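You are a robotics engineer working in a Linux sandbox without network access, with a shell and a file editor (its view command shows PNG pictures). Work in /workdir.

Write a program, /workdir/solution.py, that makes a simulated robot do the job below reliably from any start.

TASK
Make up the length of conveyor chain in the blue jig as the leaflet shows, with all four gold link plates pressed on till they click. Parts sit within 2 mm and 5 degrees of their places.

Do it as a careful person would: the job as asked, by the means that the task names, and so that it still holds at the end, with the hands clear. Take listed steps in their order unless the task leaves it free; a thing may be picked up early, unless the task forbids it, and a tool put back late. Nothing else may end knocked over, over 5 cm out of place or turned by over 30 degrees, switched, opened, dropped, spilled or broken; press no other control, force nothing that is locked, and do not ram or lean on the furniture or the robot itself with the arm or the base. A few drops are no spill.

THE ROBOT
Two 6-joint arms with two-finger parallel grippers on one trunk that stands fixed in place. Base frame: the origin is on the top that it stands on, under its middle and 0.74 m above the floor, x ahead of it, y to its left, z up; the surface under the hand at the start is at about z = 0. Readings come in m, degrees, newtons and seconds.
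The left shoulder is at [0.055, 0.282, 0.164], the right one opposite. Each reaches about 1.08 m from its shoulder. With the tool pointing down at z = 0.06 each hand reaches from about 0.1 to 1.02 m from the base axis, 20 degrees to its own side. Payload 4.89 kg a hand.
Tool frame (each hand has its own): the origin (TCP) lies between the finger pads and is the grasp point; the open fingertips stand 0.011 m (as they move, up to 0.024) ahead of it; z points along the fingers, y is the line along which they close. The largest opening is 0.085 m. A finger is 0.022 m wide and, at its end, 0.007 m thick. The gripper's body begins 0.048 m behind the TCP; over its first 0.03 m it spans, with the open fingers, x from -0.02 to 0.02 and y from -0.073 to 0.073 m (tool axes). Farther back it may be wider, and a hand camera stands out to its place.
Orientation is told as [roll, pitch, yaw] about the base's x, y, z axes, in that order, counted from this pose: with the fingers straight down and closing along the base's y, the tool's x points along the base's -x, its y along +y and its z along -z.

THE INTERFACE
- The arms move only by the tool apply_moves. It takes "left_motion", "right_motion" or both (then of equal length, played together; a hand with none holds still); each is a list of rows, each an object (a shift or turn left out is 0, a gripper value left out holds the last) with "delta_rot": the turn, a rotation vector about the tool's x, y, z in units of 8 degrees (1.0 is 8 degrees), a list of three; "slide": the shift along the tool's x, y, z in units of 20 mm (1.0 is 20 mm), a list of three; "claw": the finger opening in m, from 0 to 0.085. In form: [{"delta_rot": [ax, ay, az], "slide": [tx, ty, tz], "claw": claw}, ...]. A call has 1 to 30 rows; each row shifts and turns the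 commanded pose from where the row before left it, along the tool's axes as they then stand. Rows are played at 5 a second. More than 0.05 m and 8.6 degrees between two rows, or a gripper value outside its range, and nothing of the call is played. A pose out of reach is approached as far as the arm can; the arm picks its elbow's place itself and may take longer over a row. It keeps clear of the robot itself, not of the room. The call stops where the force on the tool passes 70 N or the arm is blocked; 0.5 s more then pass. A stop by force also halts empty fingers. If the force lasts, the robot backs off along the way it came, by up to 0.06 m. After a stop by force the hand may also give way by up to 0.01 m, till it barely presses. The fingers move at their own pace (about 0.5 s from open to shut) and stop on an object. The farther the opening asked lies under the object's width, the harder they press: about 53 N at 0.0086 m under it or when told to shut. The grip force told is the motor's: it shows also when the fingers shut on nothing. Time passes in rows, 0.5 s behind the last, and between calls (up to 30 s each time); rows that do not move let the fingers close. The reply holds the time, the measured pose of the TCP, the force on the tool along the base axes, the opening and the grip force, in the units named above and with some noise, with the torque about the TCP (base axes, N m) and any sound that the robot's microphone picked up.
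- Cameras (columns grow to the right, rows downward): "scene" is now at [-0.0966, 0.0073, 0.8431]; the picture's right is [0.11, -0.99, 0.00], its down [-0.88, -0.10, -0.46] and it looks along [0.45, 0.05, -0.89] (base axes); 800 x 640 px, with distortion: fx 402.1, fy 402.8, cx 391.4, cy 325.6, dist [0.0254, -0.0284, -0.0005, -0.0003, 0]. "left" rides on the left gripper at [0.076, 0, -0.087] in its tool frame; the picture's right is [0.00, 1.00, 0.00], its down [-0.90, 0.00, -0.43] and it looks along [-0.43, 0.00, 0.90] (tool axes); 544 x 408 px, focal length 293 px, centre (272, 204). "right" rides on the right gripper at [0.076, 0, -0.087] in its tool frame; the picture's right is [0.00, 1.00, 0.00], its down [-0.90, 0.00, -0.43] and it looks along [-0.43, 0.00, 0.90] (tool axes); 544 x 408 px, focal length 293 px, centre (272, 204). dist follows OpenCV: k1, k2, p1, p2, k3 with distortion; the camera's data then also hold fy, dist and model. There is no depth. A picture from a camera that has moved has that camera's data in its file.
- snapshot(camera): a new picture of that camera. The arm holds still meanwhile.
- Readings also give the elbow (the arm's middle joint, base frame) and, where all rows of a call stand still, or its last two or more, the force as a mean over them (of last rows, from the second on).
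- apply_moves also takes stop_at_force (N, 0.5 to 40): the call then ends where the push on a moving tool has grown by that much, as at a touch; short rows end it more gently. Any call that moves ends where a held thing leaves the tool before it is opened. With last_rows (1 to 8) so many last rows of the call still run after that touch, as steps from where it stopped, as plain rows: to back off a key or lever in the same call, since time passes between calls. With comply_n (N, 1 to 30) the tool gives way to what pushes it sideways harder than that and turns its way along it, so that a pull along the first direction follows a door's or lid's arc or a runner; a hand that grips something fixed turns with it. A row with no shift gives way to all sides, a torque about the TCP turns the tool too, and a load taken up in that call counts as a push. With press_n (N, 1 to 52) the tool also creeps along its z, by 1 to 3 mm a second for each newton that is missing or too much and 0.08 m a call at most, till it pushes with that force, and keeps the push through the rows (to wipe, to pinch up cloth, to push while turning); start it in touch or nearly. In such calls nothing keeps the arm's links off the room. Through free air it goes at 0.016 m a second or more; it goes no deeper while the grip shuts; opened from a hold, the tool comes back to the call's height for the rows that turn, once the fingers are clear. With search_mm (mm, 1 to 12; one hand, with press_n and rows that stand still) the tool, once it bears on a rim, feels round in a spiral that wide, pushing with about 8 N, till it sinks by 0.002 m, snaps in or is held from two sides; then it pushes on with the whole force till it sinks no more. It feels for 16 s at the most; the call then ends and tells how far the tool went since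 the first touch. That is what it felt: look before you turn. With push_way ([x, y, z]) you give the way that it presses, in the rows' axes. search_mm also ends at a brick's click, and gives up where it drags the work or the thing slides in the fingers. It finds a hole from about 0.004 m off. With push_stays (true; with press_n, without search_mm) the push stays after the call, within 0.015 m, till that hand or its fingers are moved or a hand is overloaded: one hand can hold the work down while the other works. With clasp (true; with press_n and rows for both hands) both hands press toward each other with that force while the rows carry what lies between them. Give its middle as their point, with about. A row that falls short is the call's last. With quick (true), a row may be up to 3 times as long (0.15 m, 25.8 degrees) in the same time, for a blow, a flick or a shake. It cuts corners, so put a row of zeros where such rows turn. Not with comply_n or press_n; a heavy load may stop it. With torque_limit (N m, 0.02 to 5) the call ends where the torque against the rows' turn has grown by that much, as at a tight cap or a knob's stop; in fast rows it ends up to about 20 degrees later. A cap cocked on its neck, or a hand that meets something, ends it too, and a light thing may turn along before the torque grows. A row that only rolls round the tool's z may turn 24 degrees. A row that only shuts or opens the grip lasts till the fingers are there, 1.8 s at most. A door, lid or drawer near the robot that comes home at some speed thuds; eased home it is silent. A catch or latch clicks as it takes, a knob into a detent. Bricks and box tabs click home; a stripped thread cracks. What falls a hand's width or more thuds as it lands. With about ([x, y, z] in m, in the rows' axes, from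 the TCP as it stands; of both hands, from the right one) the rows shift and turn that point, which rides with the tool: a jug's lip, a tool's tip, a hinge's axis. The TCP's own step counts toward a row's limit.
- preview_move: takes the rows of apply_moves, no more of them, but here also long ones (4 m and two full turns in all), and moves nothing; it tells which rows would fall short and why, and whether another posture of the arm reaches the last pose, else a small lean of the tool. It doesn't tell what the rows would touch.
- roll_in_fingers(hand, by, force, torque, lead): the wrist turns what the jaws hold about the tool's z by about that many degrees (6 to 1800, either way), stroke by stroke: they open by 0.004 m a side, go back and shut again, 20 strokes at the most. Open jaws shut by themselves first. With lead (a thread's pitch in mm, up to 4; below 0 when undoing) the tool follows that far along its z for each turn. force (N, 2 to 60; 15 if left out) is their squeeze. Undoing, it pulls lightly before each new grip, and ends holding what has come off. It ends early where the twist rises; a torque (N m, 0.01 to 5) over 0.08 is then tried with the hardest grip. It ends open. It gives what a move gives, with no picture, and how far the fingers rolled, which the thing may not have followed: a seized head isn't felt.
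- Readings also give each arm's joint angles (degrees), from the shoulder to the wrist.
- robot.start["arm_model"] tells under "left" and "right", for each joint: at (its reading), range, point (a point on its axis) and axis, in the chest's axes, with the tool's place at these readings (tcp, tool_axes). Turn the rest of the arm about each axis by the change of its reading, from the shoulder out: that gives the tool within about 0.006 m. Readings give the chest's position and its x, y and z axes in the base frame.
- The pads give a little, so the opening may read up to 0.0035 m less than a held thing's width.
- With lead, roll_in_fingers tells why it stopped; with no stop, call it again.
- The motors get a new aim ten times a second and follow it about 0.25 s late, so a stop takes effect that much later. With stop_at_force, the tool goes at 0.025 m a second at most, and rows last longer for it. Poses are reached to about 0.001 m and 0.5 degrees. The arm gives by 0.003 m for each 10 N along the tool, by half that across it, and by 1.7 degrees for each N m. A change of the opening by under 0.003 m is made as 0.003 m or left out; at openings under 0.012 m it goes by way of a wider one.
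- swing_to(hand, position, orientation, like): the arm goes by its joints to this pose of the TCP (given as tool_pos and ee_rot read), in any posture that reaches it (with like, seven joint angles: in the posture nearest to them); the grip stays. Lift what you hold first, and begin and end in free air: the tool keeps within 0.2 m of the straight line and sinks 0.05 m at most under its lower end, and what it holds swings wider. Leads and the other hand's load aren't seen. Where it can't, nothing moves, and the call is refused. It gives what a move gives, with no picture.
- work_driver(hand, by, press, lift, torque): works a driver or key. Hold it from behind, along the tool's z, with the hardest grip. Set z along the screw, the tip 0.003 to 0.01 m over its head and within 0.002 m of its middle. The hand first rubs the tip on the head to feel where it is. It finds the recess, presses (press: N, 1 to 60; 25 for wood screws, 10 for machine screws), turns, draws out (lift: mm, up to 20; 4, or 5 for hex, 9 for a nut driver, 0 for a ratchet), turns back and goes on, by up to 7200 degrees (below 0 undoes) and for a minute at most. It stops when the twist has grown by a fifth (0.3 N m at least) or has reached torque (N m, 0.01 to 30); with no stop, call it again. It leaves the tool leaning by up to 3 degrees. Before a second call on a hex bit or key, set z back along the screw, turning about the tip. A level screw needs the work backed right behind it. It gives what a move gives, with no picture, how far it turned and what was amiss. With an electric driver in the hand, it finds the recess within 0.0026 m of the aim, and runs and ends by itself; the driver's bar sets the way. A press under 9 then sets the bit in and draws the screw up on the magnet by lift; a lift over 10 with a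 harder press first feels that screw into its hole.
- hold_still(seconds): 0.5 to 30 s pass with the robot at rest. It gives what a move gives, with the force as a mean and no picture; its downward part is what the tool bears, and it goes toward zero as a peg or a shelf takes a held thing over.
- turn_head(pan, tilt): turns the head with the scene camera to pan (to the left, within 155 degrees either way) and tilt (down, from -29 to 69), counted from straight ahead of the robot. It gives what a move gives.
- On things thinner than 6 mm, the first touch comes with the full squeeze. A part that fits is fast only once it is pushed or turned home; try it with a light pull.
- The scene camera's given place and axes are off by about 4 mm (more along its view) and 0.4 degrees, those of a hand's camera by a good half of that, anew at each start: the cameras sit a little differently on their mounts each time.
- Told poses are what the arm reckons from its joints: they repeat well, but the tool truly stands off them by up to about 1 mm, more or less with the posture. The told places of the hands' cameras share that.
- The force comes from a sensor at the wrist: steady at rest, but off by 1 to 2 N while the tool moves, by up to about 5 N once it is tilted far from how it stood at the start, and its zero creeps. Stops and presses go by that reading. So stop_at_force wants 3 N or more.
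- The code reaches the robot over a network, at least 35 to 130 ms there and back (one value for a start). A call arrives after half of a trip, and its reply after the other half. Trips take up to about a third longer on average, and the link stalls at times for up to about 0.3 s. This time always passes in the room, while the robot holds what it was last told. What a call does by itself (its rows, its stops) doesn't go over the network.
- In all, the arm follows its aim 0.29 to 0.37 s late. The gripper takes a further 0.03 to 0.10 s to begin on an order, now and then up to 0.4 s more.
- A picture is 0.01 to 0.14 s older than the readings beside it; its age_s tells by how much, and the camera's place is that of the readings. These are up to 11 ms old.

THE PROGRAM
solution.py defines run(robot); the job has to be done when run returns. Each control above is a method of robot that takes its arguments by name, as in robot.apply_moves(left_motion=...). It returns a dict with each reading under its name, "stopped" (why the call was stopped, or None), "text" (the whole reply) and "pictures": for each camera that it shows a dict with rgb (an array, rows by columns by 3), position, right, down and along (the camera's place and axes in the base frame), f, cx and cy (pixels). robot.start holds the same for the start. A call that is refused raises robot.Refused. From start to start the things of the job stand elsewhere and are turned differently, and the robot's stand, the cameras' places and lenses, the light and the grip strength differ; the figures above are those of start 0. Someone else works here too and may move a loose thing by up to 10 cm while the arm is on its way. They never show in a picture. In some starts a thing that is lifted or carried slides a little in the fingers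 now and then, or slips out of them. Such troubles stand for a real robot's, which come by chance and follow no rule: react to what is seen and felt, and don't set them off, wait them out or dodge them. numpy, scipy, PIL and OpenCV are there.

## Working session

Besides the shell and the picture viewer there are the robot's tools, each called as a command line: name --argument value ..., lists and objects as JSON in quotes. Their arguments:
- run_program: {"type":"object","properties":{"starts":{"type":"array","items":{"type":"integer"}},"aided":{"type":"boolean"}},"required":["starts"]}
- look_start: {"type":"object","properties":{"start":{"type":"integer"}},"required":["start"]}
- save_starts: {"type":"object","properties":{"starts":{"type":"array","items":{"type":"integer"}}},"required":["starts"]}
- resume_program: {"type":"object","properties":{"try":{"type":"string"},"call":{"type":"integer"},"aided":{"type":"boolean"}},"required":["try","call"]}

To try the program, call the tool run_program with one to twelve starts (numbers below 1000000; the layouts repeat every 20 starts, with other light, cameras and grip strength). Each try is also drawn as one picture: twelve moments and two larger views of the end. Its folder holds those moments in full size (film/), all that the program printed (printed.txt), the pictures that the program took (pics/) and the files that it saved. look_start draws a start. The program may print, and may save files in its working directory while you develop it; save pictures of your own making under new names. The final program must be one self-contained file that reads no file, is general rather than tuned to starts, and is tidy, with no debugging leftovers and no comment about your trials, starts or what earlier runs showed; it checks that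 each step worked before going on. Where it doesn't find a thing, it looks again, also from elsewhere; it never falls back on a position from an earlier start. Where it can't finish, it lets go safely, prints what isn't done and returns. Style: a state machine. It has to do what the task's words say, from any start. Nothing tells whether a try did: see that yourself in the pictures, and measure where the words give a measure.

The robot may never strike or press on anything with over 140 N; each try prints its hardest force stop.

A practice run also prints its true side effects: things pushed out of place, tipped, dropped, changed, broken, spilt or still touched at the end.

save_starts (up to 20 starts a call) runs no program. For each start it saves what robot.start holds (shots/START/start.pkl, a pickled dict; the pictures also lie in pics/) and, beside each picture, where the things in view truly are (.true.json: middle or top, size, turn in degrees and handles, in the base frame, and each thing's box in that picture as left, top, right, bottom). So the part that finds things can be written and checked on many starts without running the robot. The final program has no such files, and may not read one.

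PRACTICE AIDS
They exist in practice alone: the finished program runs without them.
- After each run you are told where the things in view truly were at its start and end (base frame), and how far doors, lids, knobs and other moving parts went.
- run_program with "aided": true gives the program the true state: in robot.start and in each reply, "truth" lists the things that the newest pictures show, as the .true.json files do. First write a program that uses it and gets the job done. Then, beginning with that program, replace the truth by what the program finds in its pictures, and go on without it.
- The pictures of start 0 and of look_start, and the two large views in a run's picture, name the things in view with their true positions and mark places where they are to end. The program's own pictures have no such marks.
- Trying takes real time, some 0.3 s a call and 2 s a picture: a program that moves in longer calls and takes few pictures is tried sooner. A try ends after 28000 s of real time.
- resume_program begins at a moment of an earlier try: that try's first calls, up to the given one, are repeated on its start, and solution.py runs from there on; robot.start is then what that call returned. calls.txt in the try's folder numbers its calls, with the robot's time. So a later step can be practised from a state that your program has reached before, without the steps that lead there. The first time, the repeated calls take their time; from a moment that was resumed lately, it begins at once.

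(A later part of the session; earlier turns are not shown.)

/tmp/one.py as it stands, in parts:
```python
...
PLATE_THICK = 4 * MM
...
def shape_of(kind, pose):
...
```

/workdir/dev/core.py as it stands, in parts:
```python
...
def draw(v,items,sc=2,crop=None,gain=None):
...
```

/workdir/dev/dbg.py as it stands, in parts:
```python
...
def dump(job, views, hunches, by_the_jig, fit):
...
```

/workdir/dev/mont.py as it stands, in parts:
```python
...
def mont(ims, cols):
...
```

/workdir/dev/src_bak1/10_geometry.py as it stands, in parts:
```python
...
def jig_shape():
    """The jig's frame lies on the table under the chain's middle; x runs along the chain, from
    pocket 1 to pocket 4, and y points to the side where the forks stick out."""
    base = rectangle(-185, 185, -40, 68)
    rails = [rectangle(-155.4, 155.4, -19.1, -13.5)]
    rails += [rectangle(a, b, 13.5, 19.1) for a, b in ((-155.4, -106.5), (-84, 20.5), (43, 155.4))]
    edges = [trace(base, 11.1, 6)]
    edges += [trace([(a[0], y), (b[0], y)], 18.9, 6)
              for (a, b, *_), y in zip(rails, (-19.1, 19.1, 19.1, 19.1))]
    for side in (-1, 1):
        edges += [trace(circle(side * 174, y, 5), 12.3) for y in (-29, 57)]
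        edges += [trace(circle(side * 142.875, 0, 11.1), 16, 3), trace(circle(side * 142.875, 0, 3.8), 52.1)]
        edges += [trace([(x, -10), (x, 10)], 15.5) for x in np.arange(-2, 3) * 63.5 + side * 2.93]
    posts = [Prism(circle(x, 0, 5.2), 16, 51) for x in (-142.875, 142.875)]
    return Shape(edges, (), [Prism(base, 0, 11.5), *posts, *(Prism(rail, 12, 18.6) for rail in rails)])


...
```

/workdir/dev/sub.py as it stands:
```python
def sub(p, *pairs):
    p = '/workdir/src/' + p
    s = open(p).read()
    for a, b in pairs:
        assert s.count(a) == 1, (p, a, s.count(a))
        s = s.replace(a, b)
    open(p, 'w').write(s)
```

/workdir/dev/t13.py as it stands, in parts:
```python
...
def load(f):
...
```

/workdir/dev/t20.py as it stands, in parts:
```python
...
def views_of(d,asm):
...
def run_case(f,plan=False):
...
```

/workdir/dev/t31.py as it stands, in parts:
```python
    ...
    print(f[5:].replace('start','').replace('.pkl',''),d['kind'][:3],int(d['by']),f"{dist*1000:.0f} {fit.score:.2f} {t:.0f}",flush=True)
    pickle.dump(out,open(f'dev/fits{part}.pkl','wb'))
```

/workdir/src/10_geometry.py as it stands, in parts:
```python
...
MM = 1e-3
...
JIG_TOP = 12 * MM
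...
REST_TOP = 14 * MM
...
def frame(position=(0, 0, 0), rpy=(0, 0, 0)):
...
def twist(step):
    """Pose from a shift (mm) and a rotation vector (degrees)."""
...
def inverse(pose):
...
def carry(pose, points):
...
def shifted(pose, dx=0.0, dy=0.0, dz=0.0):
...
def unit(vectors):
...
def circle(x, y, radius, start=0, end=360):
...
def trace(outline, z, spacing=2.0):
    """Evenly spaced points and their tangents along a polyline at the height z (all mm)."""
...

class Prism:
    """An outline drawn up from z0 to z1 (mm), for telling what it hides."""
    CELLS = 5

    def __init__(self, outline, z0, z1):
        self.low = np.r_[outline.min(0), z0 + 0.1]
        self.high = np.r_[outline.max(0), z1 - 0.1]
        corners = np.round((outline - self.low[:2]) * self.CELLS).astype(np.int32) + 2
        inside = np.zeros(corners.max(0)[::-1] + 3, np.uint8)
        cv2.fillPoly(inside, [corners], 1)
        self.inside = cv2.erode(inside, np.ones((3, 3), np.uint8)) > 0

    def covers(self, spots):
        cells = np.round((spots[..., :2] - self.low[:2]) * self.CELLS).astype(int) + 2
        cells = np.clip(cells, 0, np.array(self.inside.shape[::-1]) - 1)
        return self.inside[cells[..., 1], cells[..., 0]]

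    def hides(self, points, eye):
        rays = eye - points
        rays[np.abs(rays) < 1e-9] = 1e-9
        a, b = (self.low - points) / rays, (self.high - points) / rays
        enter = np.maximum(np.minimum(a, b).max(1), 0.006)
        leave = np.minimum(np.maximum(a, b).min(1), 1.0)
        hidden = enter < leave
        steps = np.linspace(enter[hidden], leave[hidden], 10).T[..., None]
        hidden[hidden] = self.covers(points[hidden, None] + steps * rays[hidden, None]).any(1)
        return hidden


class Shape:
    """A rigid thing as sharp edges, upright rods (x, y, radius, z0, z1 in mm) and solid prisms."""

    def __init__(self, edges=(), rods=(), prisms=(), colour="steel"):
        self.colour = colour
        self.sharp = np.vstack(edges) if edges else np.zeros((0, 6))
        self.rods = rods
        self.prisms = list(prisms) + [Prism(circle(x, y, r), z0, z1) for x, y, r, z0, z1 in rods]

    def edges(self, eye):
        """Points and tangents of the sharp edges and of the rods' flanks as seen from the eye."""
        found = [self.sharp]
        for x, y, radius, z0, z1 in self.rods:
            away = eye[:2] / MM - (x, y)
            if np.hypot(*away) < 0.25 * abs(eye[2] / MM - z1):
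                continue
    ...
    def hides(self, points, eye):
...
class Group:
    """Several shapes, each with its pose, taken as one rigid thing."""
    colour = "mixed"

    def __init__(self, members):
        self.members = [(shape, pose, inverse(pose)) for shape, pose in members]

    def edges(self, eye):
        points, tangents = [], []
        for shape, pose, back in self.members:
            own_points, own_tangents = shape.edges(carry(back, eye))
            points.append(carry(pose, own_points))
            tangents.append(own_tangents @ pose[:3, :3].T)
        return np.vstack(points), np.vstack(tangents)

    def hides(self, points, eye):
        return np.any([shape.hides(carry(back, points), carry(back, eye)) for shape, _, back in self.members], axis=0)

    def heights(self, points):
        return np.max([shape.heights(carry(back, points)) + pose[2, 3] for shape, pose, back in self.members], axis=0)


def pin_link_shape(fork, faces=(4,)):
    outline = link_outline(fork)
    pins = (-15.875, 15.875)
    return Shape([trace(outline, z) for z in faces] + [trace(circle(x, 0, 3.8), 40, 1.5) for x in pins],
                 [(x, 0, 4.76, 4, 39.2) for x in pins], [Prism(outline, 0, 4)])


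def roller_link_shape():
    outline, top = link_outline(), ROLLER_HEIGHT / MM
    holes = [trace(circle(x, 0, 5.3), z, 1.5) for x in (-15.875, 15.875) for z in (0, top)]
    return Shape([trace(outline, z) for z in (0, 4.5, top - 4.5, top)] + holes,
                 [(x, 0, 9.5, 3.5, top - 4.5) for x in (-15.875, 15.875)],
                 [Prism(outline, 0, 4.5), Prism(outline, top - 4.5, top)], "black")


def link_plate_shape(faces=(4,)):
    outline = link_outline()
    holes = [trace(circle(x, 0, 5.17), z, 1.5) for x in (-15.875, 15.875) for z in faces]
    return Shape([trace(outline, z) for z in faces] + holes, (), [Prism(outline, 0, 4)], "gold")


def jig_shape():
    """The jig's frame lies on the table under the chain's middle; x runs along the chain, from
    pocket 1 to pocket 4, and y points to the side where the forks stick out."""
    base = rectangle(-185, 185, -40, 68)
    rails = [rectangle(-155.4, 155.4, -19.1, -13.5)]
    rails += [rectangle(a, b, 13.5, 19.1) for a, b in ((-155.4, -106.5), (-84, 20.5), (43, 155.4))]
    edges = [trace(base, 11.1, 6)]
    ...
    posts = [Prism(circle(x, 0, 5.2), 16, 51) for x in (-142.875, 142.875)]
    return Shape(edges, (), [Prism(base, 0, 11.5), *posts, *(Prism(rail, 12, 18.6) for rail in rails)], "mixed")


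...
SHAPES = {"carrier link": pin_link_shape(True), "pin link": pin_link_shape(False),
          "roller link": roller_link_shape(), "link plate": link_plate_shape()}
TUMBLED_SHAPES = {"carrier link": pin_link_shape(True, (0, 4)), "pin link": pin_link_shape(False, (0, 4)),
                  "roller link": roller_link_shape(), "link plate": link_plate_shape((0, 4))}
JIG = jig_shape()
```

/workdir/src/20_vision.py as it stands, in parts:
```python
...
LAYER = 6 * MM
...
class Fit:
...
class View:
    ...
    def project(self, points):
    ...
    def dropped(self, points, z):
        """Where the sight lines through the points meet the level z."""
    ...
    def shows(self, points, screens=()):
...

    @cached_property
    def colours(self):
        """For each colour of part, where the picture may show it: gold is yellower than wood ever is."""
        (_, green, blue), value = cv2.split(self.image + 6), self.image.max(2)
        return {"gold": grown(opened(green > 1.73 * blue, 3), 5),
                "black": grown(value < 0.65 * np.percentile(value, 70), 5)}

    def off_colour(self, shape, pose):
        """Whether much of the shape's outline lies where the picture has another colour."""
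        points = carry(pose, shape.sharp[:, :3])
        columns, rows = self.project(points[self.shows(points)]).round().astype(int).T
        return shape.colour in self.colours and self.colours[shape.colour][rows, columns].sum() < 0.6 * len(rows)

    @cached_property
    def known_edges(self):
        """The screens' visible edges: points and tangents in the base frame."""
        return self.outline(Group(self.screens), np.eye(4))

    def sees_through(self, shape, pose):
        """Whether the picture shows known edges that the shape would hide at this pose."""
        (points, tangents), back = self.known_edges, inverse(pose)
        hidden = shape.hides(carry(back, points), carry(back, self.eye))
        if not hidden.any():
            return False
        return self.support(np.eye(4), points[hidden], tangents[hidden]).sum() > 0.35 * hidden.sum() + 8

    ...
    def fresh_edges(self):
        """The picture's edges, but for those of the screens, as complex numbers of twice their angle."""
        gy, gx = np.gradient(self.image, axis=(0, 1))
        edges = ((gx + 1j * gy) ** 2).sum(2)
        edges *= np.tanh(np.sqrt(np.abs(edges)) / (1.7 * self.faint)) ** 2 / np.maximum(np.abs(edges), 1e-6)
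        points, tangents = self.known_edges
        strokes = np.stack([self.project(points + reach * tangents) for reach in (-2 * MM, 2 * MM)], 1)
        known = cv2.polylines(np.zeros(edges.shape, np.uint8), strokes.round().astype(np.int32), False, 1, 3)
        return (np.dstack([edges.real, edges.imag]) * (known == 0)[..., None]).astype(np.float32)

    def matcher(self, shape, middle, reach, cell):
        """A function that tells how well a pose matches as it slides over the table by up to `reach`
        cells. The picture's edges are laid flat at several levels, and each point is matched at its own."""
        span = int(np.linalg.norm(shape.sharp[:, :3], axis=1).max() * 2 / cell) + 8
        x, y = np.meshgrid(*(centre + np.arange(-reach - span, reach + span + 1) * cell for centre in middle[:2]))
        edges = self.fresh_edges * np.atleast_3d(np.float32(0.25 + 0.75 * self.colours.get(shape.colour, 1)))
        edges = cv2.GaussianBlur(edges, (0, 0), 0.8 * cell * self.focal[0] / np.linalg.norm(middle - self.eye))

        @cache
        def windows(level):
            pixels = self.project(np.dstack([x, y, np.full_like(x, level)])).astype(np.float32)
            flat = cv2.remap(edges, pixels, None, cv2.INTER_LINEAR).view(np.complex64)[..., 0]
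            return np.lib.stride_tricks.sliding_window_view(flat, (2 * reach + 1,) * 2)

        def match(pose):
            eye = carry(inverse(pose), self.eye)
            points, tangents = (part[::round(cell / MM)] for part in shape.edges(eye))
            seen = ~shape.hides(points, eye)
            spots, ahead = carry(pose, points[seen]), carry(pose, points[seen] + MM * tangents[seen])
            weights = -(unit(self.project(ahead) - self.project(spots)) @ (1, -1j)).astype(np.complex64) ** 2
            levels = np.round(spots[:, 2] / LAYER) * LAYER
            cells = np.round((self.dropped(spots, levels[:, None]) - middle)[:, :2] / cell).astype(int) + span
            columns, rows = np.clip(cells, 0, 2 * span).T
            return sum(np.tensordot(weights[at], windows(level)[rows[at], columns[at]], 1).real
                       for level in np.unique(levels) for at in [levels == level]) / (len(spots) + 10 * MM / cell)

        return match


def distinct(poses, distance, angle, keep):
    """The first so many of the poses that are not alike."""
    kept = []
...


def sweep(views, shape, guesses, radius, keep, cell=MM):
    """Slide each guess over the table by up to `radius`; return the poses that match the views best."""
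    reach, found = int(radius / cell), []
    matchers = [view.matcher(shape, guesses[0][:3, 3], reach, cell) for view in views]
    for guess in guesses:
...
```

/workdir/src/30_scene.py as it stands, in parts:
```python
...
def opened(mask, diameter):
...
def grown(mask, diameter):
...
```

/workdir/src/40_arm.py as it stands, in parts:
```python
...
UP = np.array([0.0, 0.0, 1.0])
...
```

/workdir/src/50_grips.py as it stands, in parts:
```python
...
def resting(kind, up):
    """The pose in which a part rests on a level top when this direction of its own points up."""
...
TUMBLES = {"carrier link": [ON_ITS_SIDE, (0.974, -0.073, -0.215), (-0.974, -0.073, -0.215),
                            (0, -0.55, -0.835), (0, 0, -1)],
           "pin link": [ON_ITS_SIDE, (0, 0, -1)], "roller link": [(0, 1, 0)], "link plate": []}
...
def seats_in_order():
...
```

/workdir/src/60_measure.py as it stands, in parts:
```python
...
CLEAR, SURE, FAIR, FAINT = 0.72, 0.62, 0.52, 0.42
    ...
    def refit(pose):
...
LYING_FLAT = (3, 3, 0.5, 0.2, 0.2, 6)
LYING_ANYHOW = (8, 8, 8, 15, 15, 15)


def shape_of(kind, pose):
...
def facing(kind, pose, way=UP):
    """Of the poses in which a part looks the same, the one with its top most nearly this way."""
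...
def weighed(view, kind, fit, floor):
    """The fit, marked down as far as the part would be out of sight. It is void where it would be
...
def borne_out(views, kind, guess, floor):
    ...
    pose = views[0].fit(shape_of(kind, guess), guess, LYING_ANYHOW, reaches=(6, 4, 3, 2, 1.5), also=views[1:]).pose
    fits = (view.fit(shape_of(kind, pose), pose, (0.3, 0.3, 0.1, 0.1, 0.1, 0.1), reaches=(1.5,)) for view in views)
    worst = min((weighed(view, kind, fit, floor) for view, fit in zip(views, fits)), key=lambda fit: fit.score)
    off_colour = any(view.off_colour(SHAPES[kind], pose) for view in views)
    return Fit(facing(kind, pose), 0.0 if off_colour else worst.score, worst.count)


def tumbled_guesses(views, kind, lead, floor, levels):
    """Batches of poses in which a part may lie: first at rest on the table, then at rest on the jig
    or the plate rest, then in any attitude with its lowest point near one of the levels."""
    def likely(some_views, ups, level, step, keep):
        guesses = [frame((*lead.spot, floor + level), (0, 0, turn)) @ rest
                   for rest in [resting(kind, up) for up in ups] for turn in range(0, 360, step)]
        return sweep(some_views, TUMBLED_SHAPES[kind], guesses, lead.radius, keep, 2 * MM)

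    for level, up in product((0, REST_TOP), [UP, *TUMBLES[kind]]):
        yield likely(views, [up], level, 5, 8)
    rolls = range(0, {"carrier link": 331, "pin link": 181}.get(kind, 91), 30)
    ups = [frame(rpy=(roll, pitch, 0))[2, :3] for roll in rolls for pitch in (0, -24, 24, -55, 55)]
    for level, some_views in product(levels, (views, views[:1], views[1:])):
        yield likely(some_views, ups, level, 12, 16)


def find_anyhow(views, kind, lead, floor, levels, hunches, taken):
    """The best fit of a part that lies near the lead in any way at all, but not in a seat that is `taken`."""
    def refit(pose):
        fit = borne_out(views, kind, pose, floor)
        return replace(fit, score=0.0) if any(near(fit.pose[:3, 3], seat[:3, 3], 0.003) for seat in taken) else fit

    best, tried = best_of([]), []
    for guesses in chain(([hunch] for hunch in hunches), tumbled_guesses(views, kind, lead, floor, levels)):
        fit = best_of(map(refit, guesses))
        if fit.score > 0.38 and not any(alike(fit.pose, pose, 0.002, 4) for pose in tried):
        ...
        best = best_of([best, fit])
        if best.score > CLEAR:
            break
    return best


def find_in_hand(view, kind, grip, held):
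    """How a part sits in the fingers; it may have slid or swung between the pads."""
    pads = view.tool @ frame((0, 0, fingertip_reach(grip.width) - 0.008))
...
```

```bash
cd /workdir; rm -rf dev/src_bak3; cp -r src dev/src_bak3; cp dev/fits0.pkl dev/old0.pkl; cp dev/fits1.pkl dev/old1.pkl; cd dev; python - <<'P'
from sub import sub
sub('10_geometry.py',
('''class Prism:
''','''def link_core(z, fork=False):
    """Points well inside a chain plate, at the height z (mm)."""
    lines = [circle(-15.875, 0, 8.8), circle(15.875, 0, 8.8), [(0, -8), (0, 8)]]
    lines += [[(side * 5, 12), (side * 5, 28), (side * 21, 52)] for side in (-1, 1) if fork]
    return np.vstack([trace(line, z, 6)[:, :3] for line in lines])


class Prism:
'''),
('''    """A rigid thing as sharp edges, upright rods (x, y, radius, z0, z1 in mm) and solid prisms."""

    def __init__(self, edges=(), rods=(), prisms=(), colour="steel"):
        self.colour = colour
''','''    """A rigid thing as sharp edges, upright rods (x, y, radius, z0, z1 in mm) and solid prisms.
    The points of its core show its colour."""

    def __init__(self, edges=(), rods=(), prisms=(), colour=None, core=()):
        self.colour = colour
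        self.core = np.vstack(core) if core else np.zeros((0, 3))
'''),
('''    colour = "mixed"
''','''    colour = None
'''),
('''                 [(x, 0, 4.76, 4, 39.2) for x in pins], [Prism(outline, 0, 4)])
''','''                 [(x, 0, 4.76, 4, 39.2) for x in pins], [Prism(outline, 0, 4)], "steel",
                 [link_core(2, fork), *((x * MM, 0, z * MM) for x in pins for z in range(8, 40, 4))])
'''),
('''[Prism(outline, 0, 4.5), Prism(outline, top - 4.5, top)], "black")''','''[Prism(outline, 0, 4.5), Prism(outline, top - 4.5, top)], "black", [link_core(2), link_core(top - 2)])'''),
('''[Prism(outline, 0, 4)], "gold")''','''[Prism(outline, 0, 4)], "gold", [link_core(2)])'''),
('''*(Prism(rail, 12, 18.6) for rail in rails)], "mixed")''','''*(Prism(rail, 12, 18.6) for rail in rails)])'''))
s=open('../src/20_vision.py').read()
a=s.index('    @cached_property\n    def colours'); b=s.index('    @cached_property\n    def known_edges')
s=s[:a]+'''    @cached_property
    def colours(self):
        """For each colour of part, where the picture shows it: gold is yellower than wood ever is, and
        steel is colder than the wood but not as cold as the jig."""
        (red, green, blue), value = cv2.split(self.image + 6), self.image.max(2)
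        value, warmth = value / np.percentile(value, 70), np.log(red / blue / np.percentile(red / blue, 85))
        return {"gold": opened(green > 1.73 * blue, 3), "black": value < 0.65,
                "steel": (warmth > -0.95) & (warmth < -0.15) & (value > 0.5)}

    def off_colour(self, shape, pose):
        """Whether much of the shape lies where the picture has another colour."""
        points = carry(pose, shape.core)
        columns, rows = self.project(points[self.shows(points)]).round().astype(int).T
        return grown(self.colours[shape.colour], 5)[rows, columns].sum() < 0.6 * len(rows)

    @cached_property
    def screened(self):
        """Where the picture shows those screens that stand higher than the jig's base."""
        pixels = np.dstack(np.meshgrid(*(np.arange(1.5, size, 4) for size in self.size)))
        ahead = carry(self.pose, np.dstack([(pixels - self.centre) / self.focal, np.ones(pixels.shape[:2])]))
        free = self.shows(self.dropped(ahead, JIG_TOP + MM).reshape(-1, 3)).reshape(pixels.shape[:2])
        return cv2.resize(np.float32(~free), self.size) > 0.5

'''+s[b:]
a=s.index('        """The picture\'s edges, but for those'); b=s.index('def distinct')
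s=s[:a]+'''        """The picture's edges, but for those of the screens, as complex numbers of twice their angle."""
        gy, gx = np.gradient(self.image, axis=(0, 1))
        edges = ((gx + 1j * gy) ** 2).sum(2)
        edges *= np.tanh(np.sqrt(np.abs(edges)) / (1.7 * self.faint)) ** 2 / np.maximum(np.abs(edges), 1e-6)
        points, tangents = self.known_edges
        strokes = np.stack([self.project(points + reach * tangents) for reach in (-2 * MM, 2 * MM)], 1)
        known = cv2.polylines(np.zeros(edges.shape, np.uint8), strokes.round().astype(np.int32), False, 1, 3)
        return edges * (known == 0)

    def slider(self, values, middle, reach, span, cell):
        """A function that sums the pixels' weighted values over some points, as these slide over the table
        by up to `reach` cells. The picture is laid flat at several levels, and each point reads its own."""
        x, y = np.meshgrid(*(centre + np.arange(-reach - span, reach + span + 1) * cell for centre in middle[:2]))
        blur = 0.8 * cell * self.focal[0] / np.linalg.norm(middle - self.eye)
        values = cv2.GaussianBlur(np.float32(np.dstack([values.real, values.imag])), (0, 0), blur)

        @cache
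        def windows(level):
            pixels = self.project(np.dstack([x, y, np.full_like(x, level)])).astype(np.float32)
            flat = cv2.remap(values, pixels, None, cv2.INTER_LINEAR).view(np.complex64)[..., 0]
            return np.lib.stride_tricks.sliding_window_view(flat, (2 * reach + 1,) * 2)

        def slide(spots, weights):
            levels, weights = np.round(spots[:, 2] / LAYER) * LAYER, weights.astype(np.complex64)
            cells = np.round((self.dropped(spots, levels[:, None]) - middle)[:, :2] / cell).astype(int) + span
            columns, rows = np.clip(cells, 0, 2 * span).T
            return sum(np.tensordot(weights[at], windows(level)[rows[at], columns[at]], 1).real
                       for level in np.unique(levels) for at in [levels == level])

        return slide

    def matcher(self, shape, middle, reach, cell, tinted):
        """A function that tells how well a pose matches as it slides over the table: by its edges and,
        if `tinted`, by its colour too."""
        grid = middle, reach, int(np.linalg.norm(shape.sharp[:, :3], axis=1).max() * 2 / cell) + 8, cell
        likely = grown(self.colours[shape.colour], 5) if shape.colour in ("gold", "black") else 1
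        by_edges = self.slider(self.fresh_edges * (0.25 + 0.75 * likely), *grid)
        by_colour = tinted and self.slider(self.colours[shape.colour] * (1 - 0.5 * self.screened), *grid)

        def match(pose):
            eye = carry(inverse(pose), self.eye)
            points, tangents = (part[::round(cell / MM)] for part in shape.edges(eye))
            seen = ~shape.hides(points, eye)
            spots, ahead = carry(pose, points[seen]), carry(pose, points[seen] + MM * tangents[seen])
            weights = -(unit(self.project(ahead) - self.project(spots)) @ (1, -1j)) ** 2
            found = by_edges(spots, weights / (len(spots) + 10 * MM / cell))
            if tinted:
                found += by_colour(carry(pose, shape.core), np.full(len(shape.core), 1 / len(shape.core)))
            return found

        return match


'''+s[b:]
s=s.replace('def sweep(views, shape, guesses, radius, keep, cell=MM):','def sweep(views, shape, guesses, radius, keep, cell=MM, tinted=False):').replace('guesses[0][:3, 3], reach, cell) for','guesses[0][:3, 3], reach, cell, tinted) for')
open('../src/20_vision.py','w').write(s)
s=open('../src/60_measure.py').read()
a=s.index('def tumbled_guesses'); b=s.index('def find_anyhow')
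s=s[:a]+'''def tumbled_guesses(views, kind, lead, floor, levels):
    """Batches of poses in which a part may lie: first at rest on the table, then at rest on the jig
    or the plate rest, then in random attitudes with its lowest point near one of the levels."""
    shape, chance = TUMBLED_SHAPES[kind], np.random.default_rng()
    middle = shape.core.mean(0)

    def laid(level, up, turn):
        return frame((0, 0, floor + level), (0, 0, turn)) @ resting(kind, up)

    def likely(poses, keep):
        poses = [shifted(pose, *(lead.spot - carry(pose, middle)[:2])) for pose in poses]
        return sweep(views, shape, poses, lead.radius, keep, 2 * MM, tinted=True)

    for level, up in product((0, REST_TOP), [UP, *TUMBLES[kind]]):
        yield likely([laid(level, up, turn) for turn in range(0, 360, 5)], 8)
    for level in levels:
        poses = [laid(level + chance.uniform(-0.008, 0.008), unit(chance.normal(size=3)), chance.uniform(0, 360))
                 for _ in range(ATTITUDES[kind])]
        for spread in (8, 4):
            poses = [pose @ frame(middle) @ twist(spread * chance.normal(0, (0.4, 0.4, 0.4, 1, 1, 1))) @ frame(-middle)
                     for pose in likely(poses, 16) for _ in range(30)]
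        yield likely(poses, 12)


'''+s[b:]
s=s.replace('''LYING_ANYHOW = (8, 8, 8, 15, 15, 15)
''','''LYING_ANYHOW = (8, 8, 8, 15, 15, 15)
ATTITUDES = {"carrier link": 3000, "pin link": 2000, "roller link": 1500, "link plate": 1000}
''')
open('../src/60_measure.py','w').write(s)
P
cd ..; cat > dev/t36.py <<'P'
exec(open('/workdir/dev/t20.py').read().split("if __name__=='__main__':\n  for f in")[0])
old={**pickle.load(open('dev/old0.pkl','rb')),**pickle.load(open('dev/old1.pkl','rb'))}
for f in ['runs/043_start118/s035.pkl','runs/043_start118/s038.pkl']: d=pickle.load(open(f,'rb')); old[f]=(*d['fit'],.1,d['kind'],1)
for i in range(5): old[f'runs/900_x/s{i:03d}.pkl']=(pickle.load(open('dev/p200.pkl','rb')),.7,0,'carrier link',1)
res={}
for f,(pose,score,dist,kind,by) in old.items():
    if score<.45: continue
    d=pickle.load(open(f,'rb')); seats=seats_in_order()
    asm=Group([(JIG,np.eye(4))]+[(SHAPES[s.kind],s.pose(np.eye(4))) for s,x in zip(seats,d['filled']) if x]); sh=SHAPES[kind]; sc=[]
    for v in views_of(d,asm):
        p=carry(pose,sh.core); c,r=v.project(p[v.shows(p)]).round().astype(int).T
        sc.append([grown(v.colours[sh.colour],k)[r,c].mean() if len(r) else 1 for k in (1,3,5)])
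    res.setdefault((kind,dist<.0045),[]).append(np.min(sc,0))
for k,v in sorted(res.items()):
    print(k,len(v))
    for j in range(3): print('   ',np.sort(np.array(v)[:,j])[:14])
P
python dev/t36.py
```

```text
('carrier link', np.False_) 3
    [0.   0.02 0.44]
    [0.   0.02 0.6 ]
    [0.   0.02 0.84]
('carrier link', np.True_) 14
    [0.31 0.43 0.72 0.94 0.94 0.96 0.98 0.98 0.98 1.   1.   1.   1.   1.  ]
    [0.35 0.51 0.8  0.94 0.96 0.98 0.98 1.   1.   1.   1.   1.   1.   1.  ]
    [0.39 0.59 0.91 0.96 0.98 1.   1.   1.   1.   1.   1.   1.   1.   1.  ]
('link plate', np.False_) 2
    [0.69 0.77]
    [0.69 0.77]
    [0.69 0.77]
('link plate', np.True_) 23
    [0.57 0.9  1.   1.   1.   1.   1.   1.   1.   1.   1.   1.   1.   1.  ]
    [0.67 0.9  1.   1.   1.   1.   1.   1.   1.   1.   1.   1.   1.   1.  ]
    [0.76 0.9  1.   1.   1.   1.   1.   1.   1.   1.   1.   1.   1.   1.  ]
('pin link', False) 2
    [0.62 0.75]
    [0.72 0.83]
    [0.83 0.83]
('pin link', np.True_) 18
    [0.68 0.68 0.68 0.7  0.78 0.92 0.95 0.97 1.   1.   1.   1.   1.   1.  ]
    [0.7  0.7  0.73 0.73 0.86 0.92 1.   1.   1.   1.   1.   1.   1.   1.  ]
    [0.76 0.76 0.76 0.78 0.95 0.95 1.   1.   1.   1.   1.   1.   1.   1.  ]
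('roller link', np.False_) 4
    [0.11 0.4  0.46 0.62]
    [0.11 0.43 0.54 0.67]
    [0.26 0.48 0.65 0.71]
('roller link', np.True_) 51
    [0.71 0.74 0.76 0.76 0.76 0.76 0.76 0.79 0.79 0.79 0.79 0.79 0.79 0.81]
    [0.76 0.81 0.83 0.83 0.83 0.86 0.86 0.86 0.86 0.86 0.86 0.86 0.88 0.88]
    [0.79 0.86 0.86 0.86 0.86 0.88 0.88 0.88 0.88 0.9  0.9  0.9  0.9  0.9 ]
```

```bash
cd /workdir; cat >> dev/t36.py <<'P'
ims=[]
for f,(pose,score,dist,kind,by) in old.items():
    if score<.45 or dist>.0045 or SHAPES[kind].colour!='steel': continue
    d=pickle.load(open(f,'rb')); seats=seats_in_order()
    asm=Group([(JIG,np.eye(4))]+[(SHAPES[s.kind],s.pose(np.eye(4))) for s,x in zip(seats,d['filled']) if x]); sh=SHAPES[kind]
    for v in views_of(d,asm):
        p=carry(pose,sh.core); c,r=v.project(p[v.shows(p)]).round().astype(int).T
        if v.colours['steel'][r,c].mean()<.75 and len(ims)<12:
            print(f, np.log((v.image[r,c,0]+6)/(v.image[r,c,2]+6)/np.percentile((v.image[...,0]+6)/(v.image[...,2]+6),85))[::4], (v.image.max(2)[r,c]/np.percentile(v.image.max(2),70))[::4])
            ims+=[draw(v,[(sh,pose)],1),np.dstack([v.colours['steel'],v.screened,v.colours['black']])[::-1,::-1].astype(np.uint8)*255]
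cv2.imwrite('dev/a.png',cv2.resize(mont(ims,4),None,fx=.7,fy=.7,interpolation=cv2.INTER_AREA))
P
python dev/t36.py | grep runs
```

```text
runs/042_start14/s039.pkl [-0.73 -0.78 -1.08 -0.61 -0.88 -0.61 -0.59 -0.59 -0.59 -0.59] [0.58 0.56 0.47 1.25 0.46 1.26 1.56 1.52 1.54 1.55]
runs/036_start2/s045.pkl [-0.26 -0.12 -0.08 -0.47 -0.11 -0.51 -0.58 -0.58 -0.57 -0.59] [0.68 0.7  0.69 0.92 0.73 1.02 1.23 1.1  1.19 1.07]
runs/036_start7/s046.pkl [-0.23 -0.05 -0.01 -0.52 -0.01 -0.53 -0.55 -0.56 -0.57 -0.56] [0.57 0.57 0.54 1.02 0.55 1.13 1.51 1.49 1.45 1.44]
runs/039_start2/s021.pkl [-0.09 -0.08 -0.09 -0.08 -0.13 -0.09 -0.08 -0.47 -0.07 -0.08 -0.57 -0.58 -0.53] [0.6  0.55 0.59 0.58 0.59 0.59 0.61 0.82 0.62 0.58 1.23 1.27 1.39]
runs/039_start7/s046.pkl [-0.3  -0.08 -0.12 -0.52 -0.11 -0.54 -0.55 -0.55 -0.55 -0.55] [0.63 0.63 0.59 1.06 0.57 1.16 1.57 1.54 1.57 1.67]
runs/042_start14/s021.pkl [-0.1  -0.07 -0.1  -0.49 -0.03 -0.09 -0.1  -0.08 -0.11 -0.09 -0.59 -0.6  -0.62] [0.59 0.61 0.58 0.72 0.54 0.59 0.63 0.59 0.59 0.63 1.34 1.4  1.54]
```

View /workdir/dev/a.png

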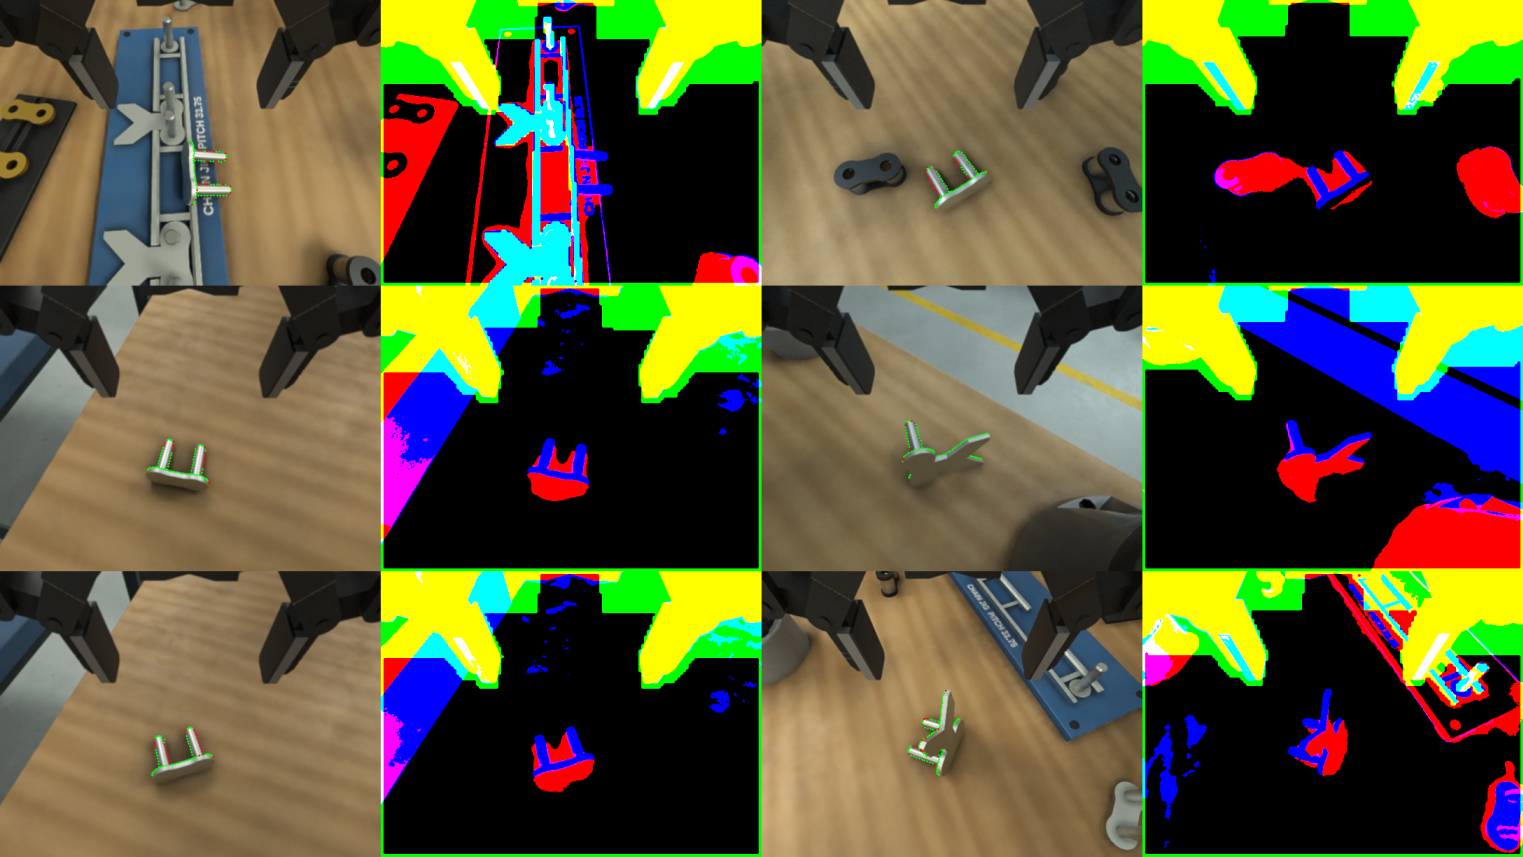

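```bash
cd /workdir/dev; python - <<'P'
from sub import sub
sub('20_vision.py',
('''        """For each colour of part, where the picture shows it: gold is yellower than wood ever is, and
        steel is colder than the wood but not as cold as the jig."""''','''        """For each colour of part, where the picture shows it. Gold is yellower than wood ever is; steel
        is not as blue as the jig, and colder than the wood or, where it mirrors that, darker."""'''),
('''(warmth > -0.95) & (warmth < -0.15) & (value > 0.5)}''','''(warmth > -0.95) & ((warmth < -0.15) | (value < 0.7)) & (value > 0.45)}'''))
P
cd ..; python dev/t36.py | grep -v runs | head -16
cat > dev/t37.py <<'P'
exec(open('/workdir/dev/t20.py').read().split("if __name__=='__main__':\n  for f in")[0])
old={**pickle.load(open('dev/old0.pkl','rb')),**pickle.load(open('dev/old1.pkl','rb'))}
for i in range(5): old[f'runs/900_x/s{i:03d}.pkl']=(None,.3,1,'carrier link',1)
part=int(sys.argv[1]); out={}
fs=sorted(old,reverse=True)
if len(sys.argv)>2: fs=[f for f in fs if any(a in f for a in sys.argv[2:])]
for f in fs[part::2]:
    d,fit,there,ok,t=run_case(f)
    mid=carry(fit.pose,np.mean([g(TUMBLED_SHAPES[d['kind']].sharp[:,:3],0) for g in (np.min,np.max)],0))
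    dist=min([np.linalg.norm(mid-x['centre']) for x in d['truth'] if x['name']==d['kind']] or [1])
    out[f]=(fit.pose,fit.score,dist,d['kind'],d['by'])
    print(f[5:].replace('start','').replace('.pkl',''),d['kind'][:3],int(d['by']),f"{dist*1000:.0f} {fit.score:.2f} {t:.0f} was {old[f][2]*1000:.0f} {old[f][1]:.2f}",'there' if there else '-',flush=True)
    pickle.dump(out,open(f'dev/fits{part}.pkl','wb'))
P
export OMP_NUM_THREADS=1 OPENBLAS_NUM_THREADS=1; (python dev/t37.py 0 900_ > dev/o1.txt 2>&1 &); python dev/t37.py 1 900_ > dev/o2.txt 2>&1; sleep 40; cat dev/o1.txt dev/o2.txt
```

```text
('carrier link', np.False_) 3
    [0.02 0.04 0.48]
    [0.04 0.06 0.68]
    [0.04 0.2  0.88]
('carrier link', np.True_) 14
    [0.72 0.94 0.96 0.98 0.98 0.98 1.   1.   1.   1.   1.   1.   1.   1.  ]
    [0.8  0.96 0.98 1.   1.   1.   1.   1.   1.   1.   1.   1.   1.   1.  ]
    [0.91 0.98 1.   1.   1.   1.   1.   1.   1.   1.   1.   1.   1.   1.  ]
('link plate', np.False_) 2
    [0.69 0.77]
    [0.69 0.77]
    [0.69 0.77]
('link plate', np.True_) 23
    [0.57 0.9  1.   1.   1.   1.   1.   1.   1.   1.   1.   1.   1.   1.  ]
    [0.67 0.9  1.   1.   1.   1.   1.   1.   1.   1.   1.   1.   1.   1.  ]
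    [0.76 0.9  1.   1.   1.   1.   1.   1.   1.   1.   1.   1.   1.   1.  ]
900_x/s004 car 1 0 0.67 88 was 1000 0.30 there
900_x/s003 car 1 0 0.81 35 was 1000 0.30 there
900_x/s001 car 1 36 0.79 49 was 1000 0.30 there
```

```bash
cd /workdir; sleep 30; cat dev/o1.txt dev/o2.txt; cat > dev/t38.py <<'P'
exec(open('/workdir/dev/t20.py').read().split("if __name__=='__main__':\n  for f in")[0])
new={**pickle.load(open('dev/fits0.pkl','rb')),**pickle.load(open('dev/fits1.pkl','rb'))}
ims=[]
for a in sys.argv[1:]:
  for f in [f for f in new if a in f.replace('start','')]:
    pose,score,dist,kind,by=new[f]; d=pickle.load(open(f,'rb')); seats=seats_in_order()
    asm=Group([(JIG,np.eye(4))]+[(SHAPES[s.kind],s.pose(np.eye(4))) for s,x in zip(seats,d['filled']) if x])
    print(f,score,pose[:3,3],Rotation.from_matrix(pose[:3,:3]).as_euler('xyz',degrees=True))
    ims+=[draw(v,[(shape_of(kind,pose),pose)],2,200) for v in views_of(d,asm)]
cv2.imwrite('dev/a.png',mont(ims,4))
P
python dev/t38.py 900_
```

```text
900_x/s004 car 1 0 0.67 88 was 1000 0.30 there
900_x/s002 car 1 1 0.73 37 was 1000 0.30 there
900_x/s000 car 1 0 0.77 35 was 1000 0.30 there
900_x/s003 car 1 0 0.81 35 was 1000 0.30 there
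900_x/s001 car 1 36 0.79 49 was 1000 0.30 there
runs/900_x/s004.pkl 0.6664194985433418 [0.31 0.01 0.03] [ 91.02 -15.18 163.25]
runs/900_x/s002.pkl 0.7337831438457377 [0.31 0.01 0.03] [ 91.39 -15.1  163.24]
runs/900_x/s000.pkl 0.771928883399002 [0.31 0.01 0.03] [ 91.16 -15.27 163.34]
runs/900_x/s003.pkl 0.8053725014724583 [0.31 0.01 0.03] [ 91.17 -15.26 163.09]
runs/900_x/s001.pkl 0.7857339283312595 [0.31 0.01 0.03] [ 88.79  15.59 -16.99]
```

View /workdir/dev/a.png

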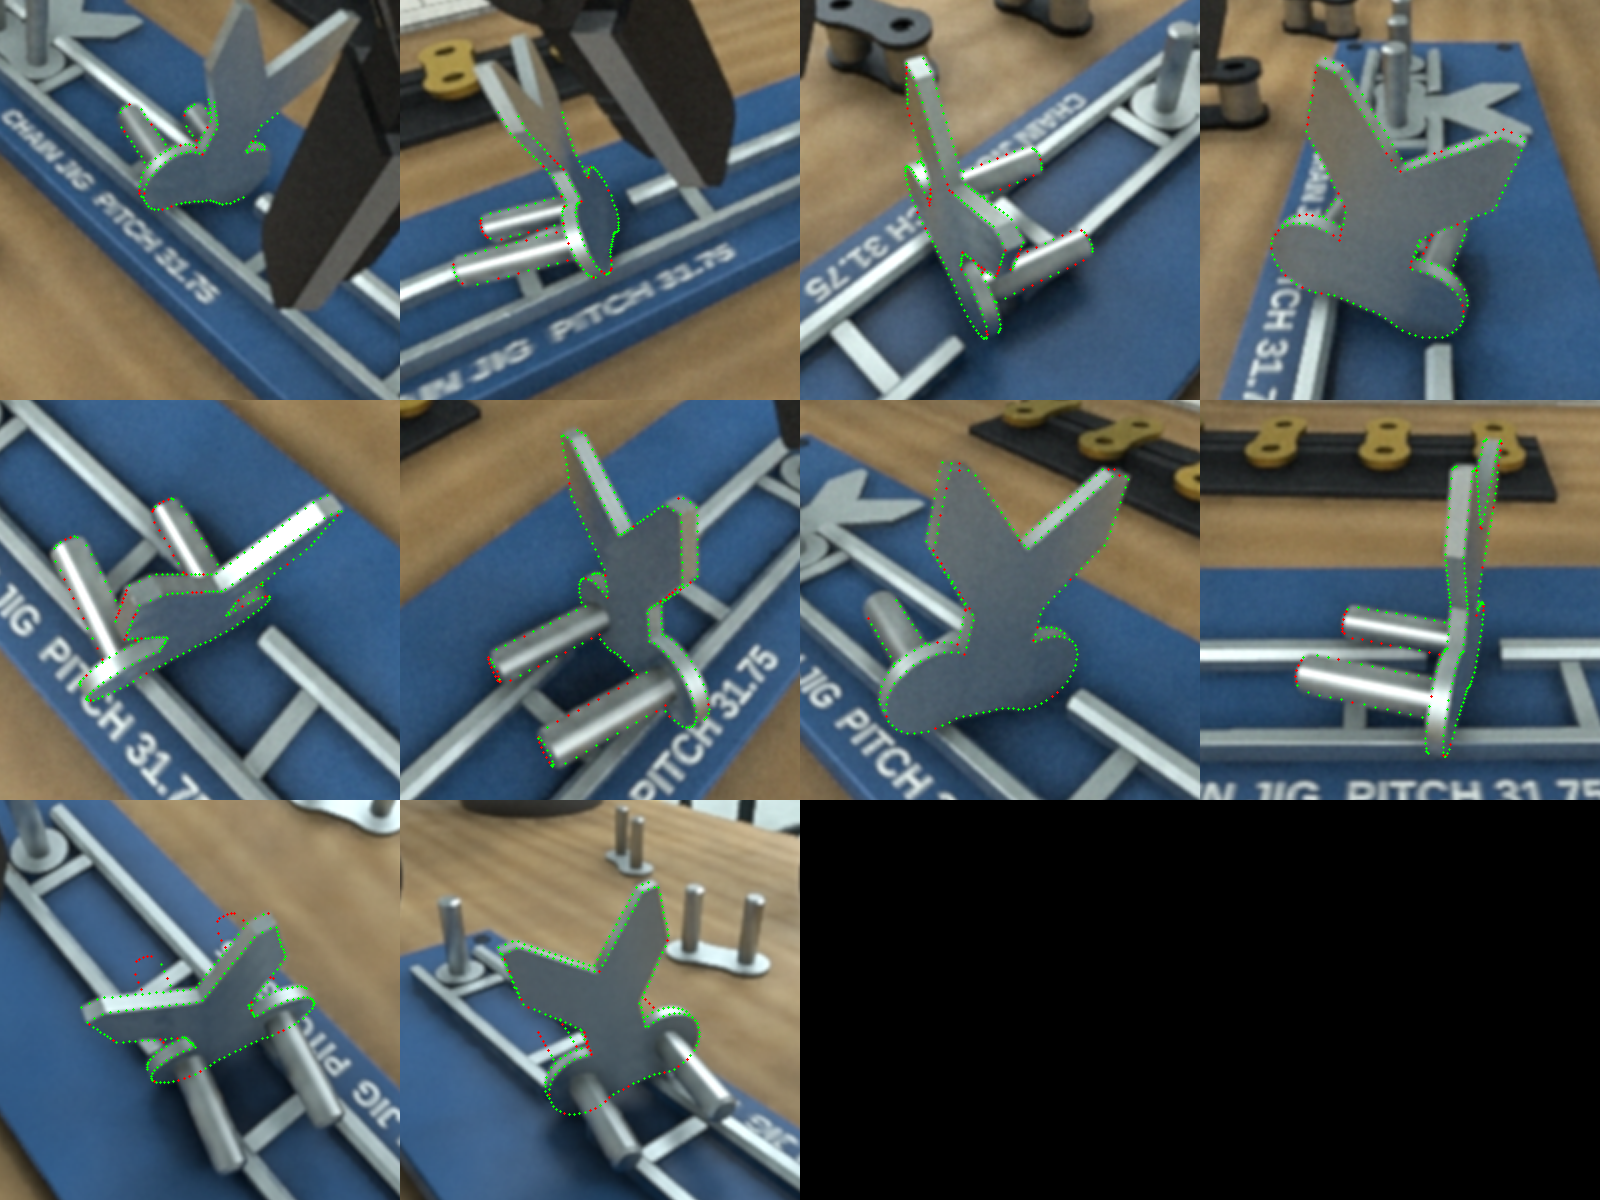

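```bash
cd /workdir/dev; python - <<'P'
from sub import sub
sub('60_measure.py',
('''    fits = (view.fit(shape_of(kind, pose), pose, (0.3, 0.3, 0.1, 0.1, 0.1, 0.1), reaches=(1.5,)) for view in views)
    worst = min((weighed(view, kind, fit, floor) for view, fit in zip(views, fits)), key=lambda fit: fit.score)
    off_colour = any(view.off_colour(SHAPES[kind], pose) for view in views)
    return Fit(facing(kind, pose), 0.0 if off_colour else worst.score, worst.count)
''','''    if any(view.off_colour(SHAPES[kind], pose) for view in views):
        return Fit(pose, 0.0, 0)
    fits = [view.fit(shape_of(kind, pose), pose, (0.3, 0.3, 0.1, 0.1, 0.1, 0.1), reaches=(1.5,)) for view in views]
    score = min(weighed(view, kind, fit, floor).score for view, fit in zip(views, fits))
    return Fit(facing(kind, pose), score, sum(fit.count for fit in fits))
'''),
('''    """The best fit of a part that lies near the lead in any way at all, but not in a seat that is `taken`."""
''','''    """The best fit of a part that lies near the lead in any way at all, but not in a seat that is `taken`.
    A plate fits as well with its pins hidden behind it, so the side that explains more edges is taken."""
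'''),
('''        if best.score > CLEAR:
            break
    return best
''','''        if best.score > CLEAR:
            break
    if SHAPES[kind].colour != "steel":
        return best
    pins_reversed = refit(best.pose @ frame((0, 0, PLATE_THICK), (0, 180, 0)))
    return max(best, pins_reversed, key=lambda fit: (fit.score - 0.4) * fit.count)
'''))
P
cd ..; export OMP_NUM_THREADS=1 OPENBLAS_NUM_THREADS=1; python dev/t37.py 0 > dev/o1.txt 2>&1 & python dev/t37.py 1 > dev/o2.txt 2>&1; wait
```

```text
Still running in the background as job /tmp/bash_jobs.1000/578e0eed080f (pid 11035).
```

```bash
cd /workdir; wc -l dev/o?.txt; cat dev/o?.txt | awk '($4<=4 && $5>=0.55) != ($8<=4 && $9>=0.55) || ($4>4 && $5>0.48) || ($4>4 && $10=="there")'
```

```text
  49 dev/o1.txt
  57 dev/o2.txt
 106 total
900_x/s004 car 1 0 0.67 86 was 1000 0.30 there
900_x/s002 car 1 8 0.31 97 was 1000 0.30 there
900_x/s000 car 1 0 0.77 37 was 1000 0.30 there
042_14/s014 car 1 130 0.49 137 was 117 0.49 -
039_7/s077 rol 1 16 0.34 59 was 1 0.71 there
039_7/s070 rol 0 31 0.32 24 was 1 0.70 there
039_13/s149 lin 1 5 0.17 25 was 266 0.00 there
039_13/s118 lin 1 15 0.35 22 was 266 0.00 there
900_x/s003 car 1 0 0.80 34 was 1000 0.30 there
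900_x/s001 car 1 0 0.77 32 was 1000 0.30 there
039_7/s073 rol 1 37 0.43 75 was 1 0.66 there
039_13/s092 lin 1 1 0.57 37 was 5 0.21 there
036_2/s034 car 1 35 0.41 102 was 31 0.36 there
036_13/s132 lin 1 10 0.37 38 was 8 0.42 there
```

```bash
cd /workdir; wc -l dev/o?.txt; cat dev/o?.txt | awk '($4<=4 && $5>=0.55) != ($8<=4 && $9>=0.55) || ($4>4 && $5>0.48) || ($4>4 && $10=="there")' | grep -v "^900\|^039"; cat > dev/t39.py <<'P'
exec(open('/workdir/dev/t20.py').read().split("if __name__=='__main__':\n  for f in")[0])
old={**pickle.load(open('dev/old0.pkl','rb')),**pickle.load(open('dev/old1.pkl','rb'))}
new={**pickle.load(open('dev/fits0.pkl','rb')),**pickle.load(open('dev/fits1.pkl','rb'))}
ims=[]
for a in sys.argv[1:]:
  for f in [f for f in new if a in f.replace('start','')]:
    pose,score,dist,kind,by=new[f]; d=pickle.load(open(f,'rb')); seats=seats_in_order()
    asm=Group([(JIG,np.eye(4))]+[(SHAPES[s.kind],s.pose(np.eye(4))) for s,x in zip(seats,d['filled']) if x])
    for v in views_of(d,asm):
        ims+=[draw(v,[(shape_of(kind,p),p) for p in (pose,old[f][0])],1),(np.dstack([v.colours[SHAPES[kind].colour]*(1-.5*v.screened)]*3)[::-1,::-1]*255).astype(np.uint8)]
cv2.imwrite('dev/a.png',cv2.resize(mont(ims,4),None,fx=.75,fy=.75,interpolation=cv2.INTER_AREA))
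P
python dev/t39.py 039_7/s070 039_7/s073 039_7/s077 036_2/s034
```

```text
  66 dev/o1.txt
  75 dev/o2.txt
 141 total
042_14/s014 car 1 130 0.49 137 was 117 0.49 -
036_13/s159 lin 1 266 0.00 26 was 266 0.00 there
036_13/s147 lin 1 12 0.49 43 was 266 0.00 -
036_13/s141 lin 1 3 0.60 38 was 266 0.00 there
036_13/s100 lin 1 1 0.80 16 was 3 0.37 there
034_13/s145 rol 0 136 0.68 35 was 130 0.58 -
036_2/s034 car 1 35 0.41 102 was 31 0.36 there
036_13/s132 lin 1 10 0.37 38 was 8 0.42 there
034_13/s111 rol 1 13 0.50 85 was 21 0.56 -
```

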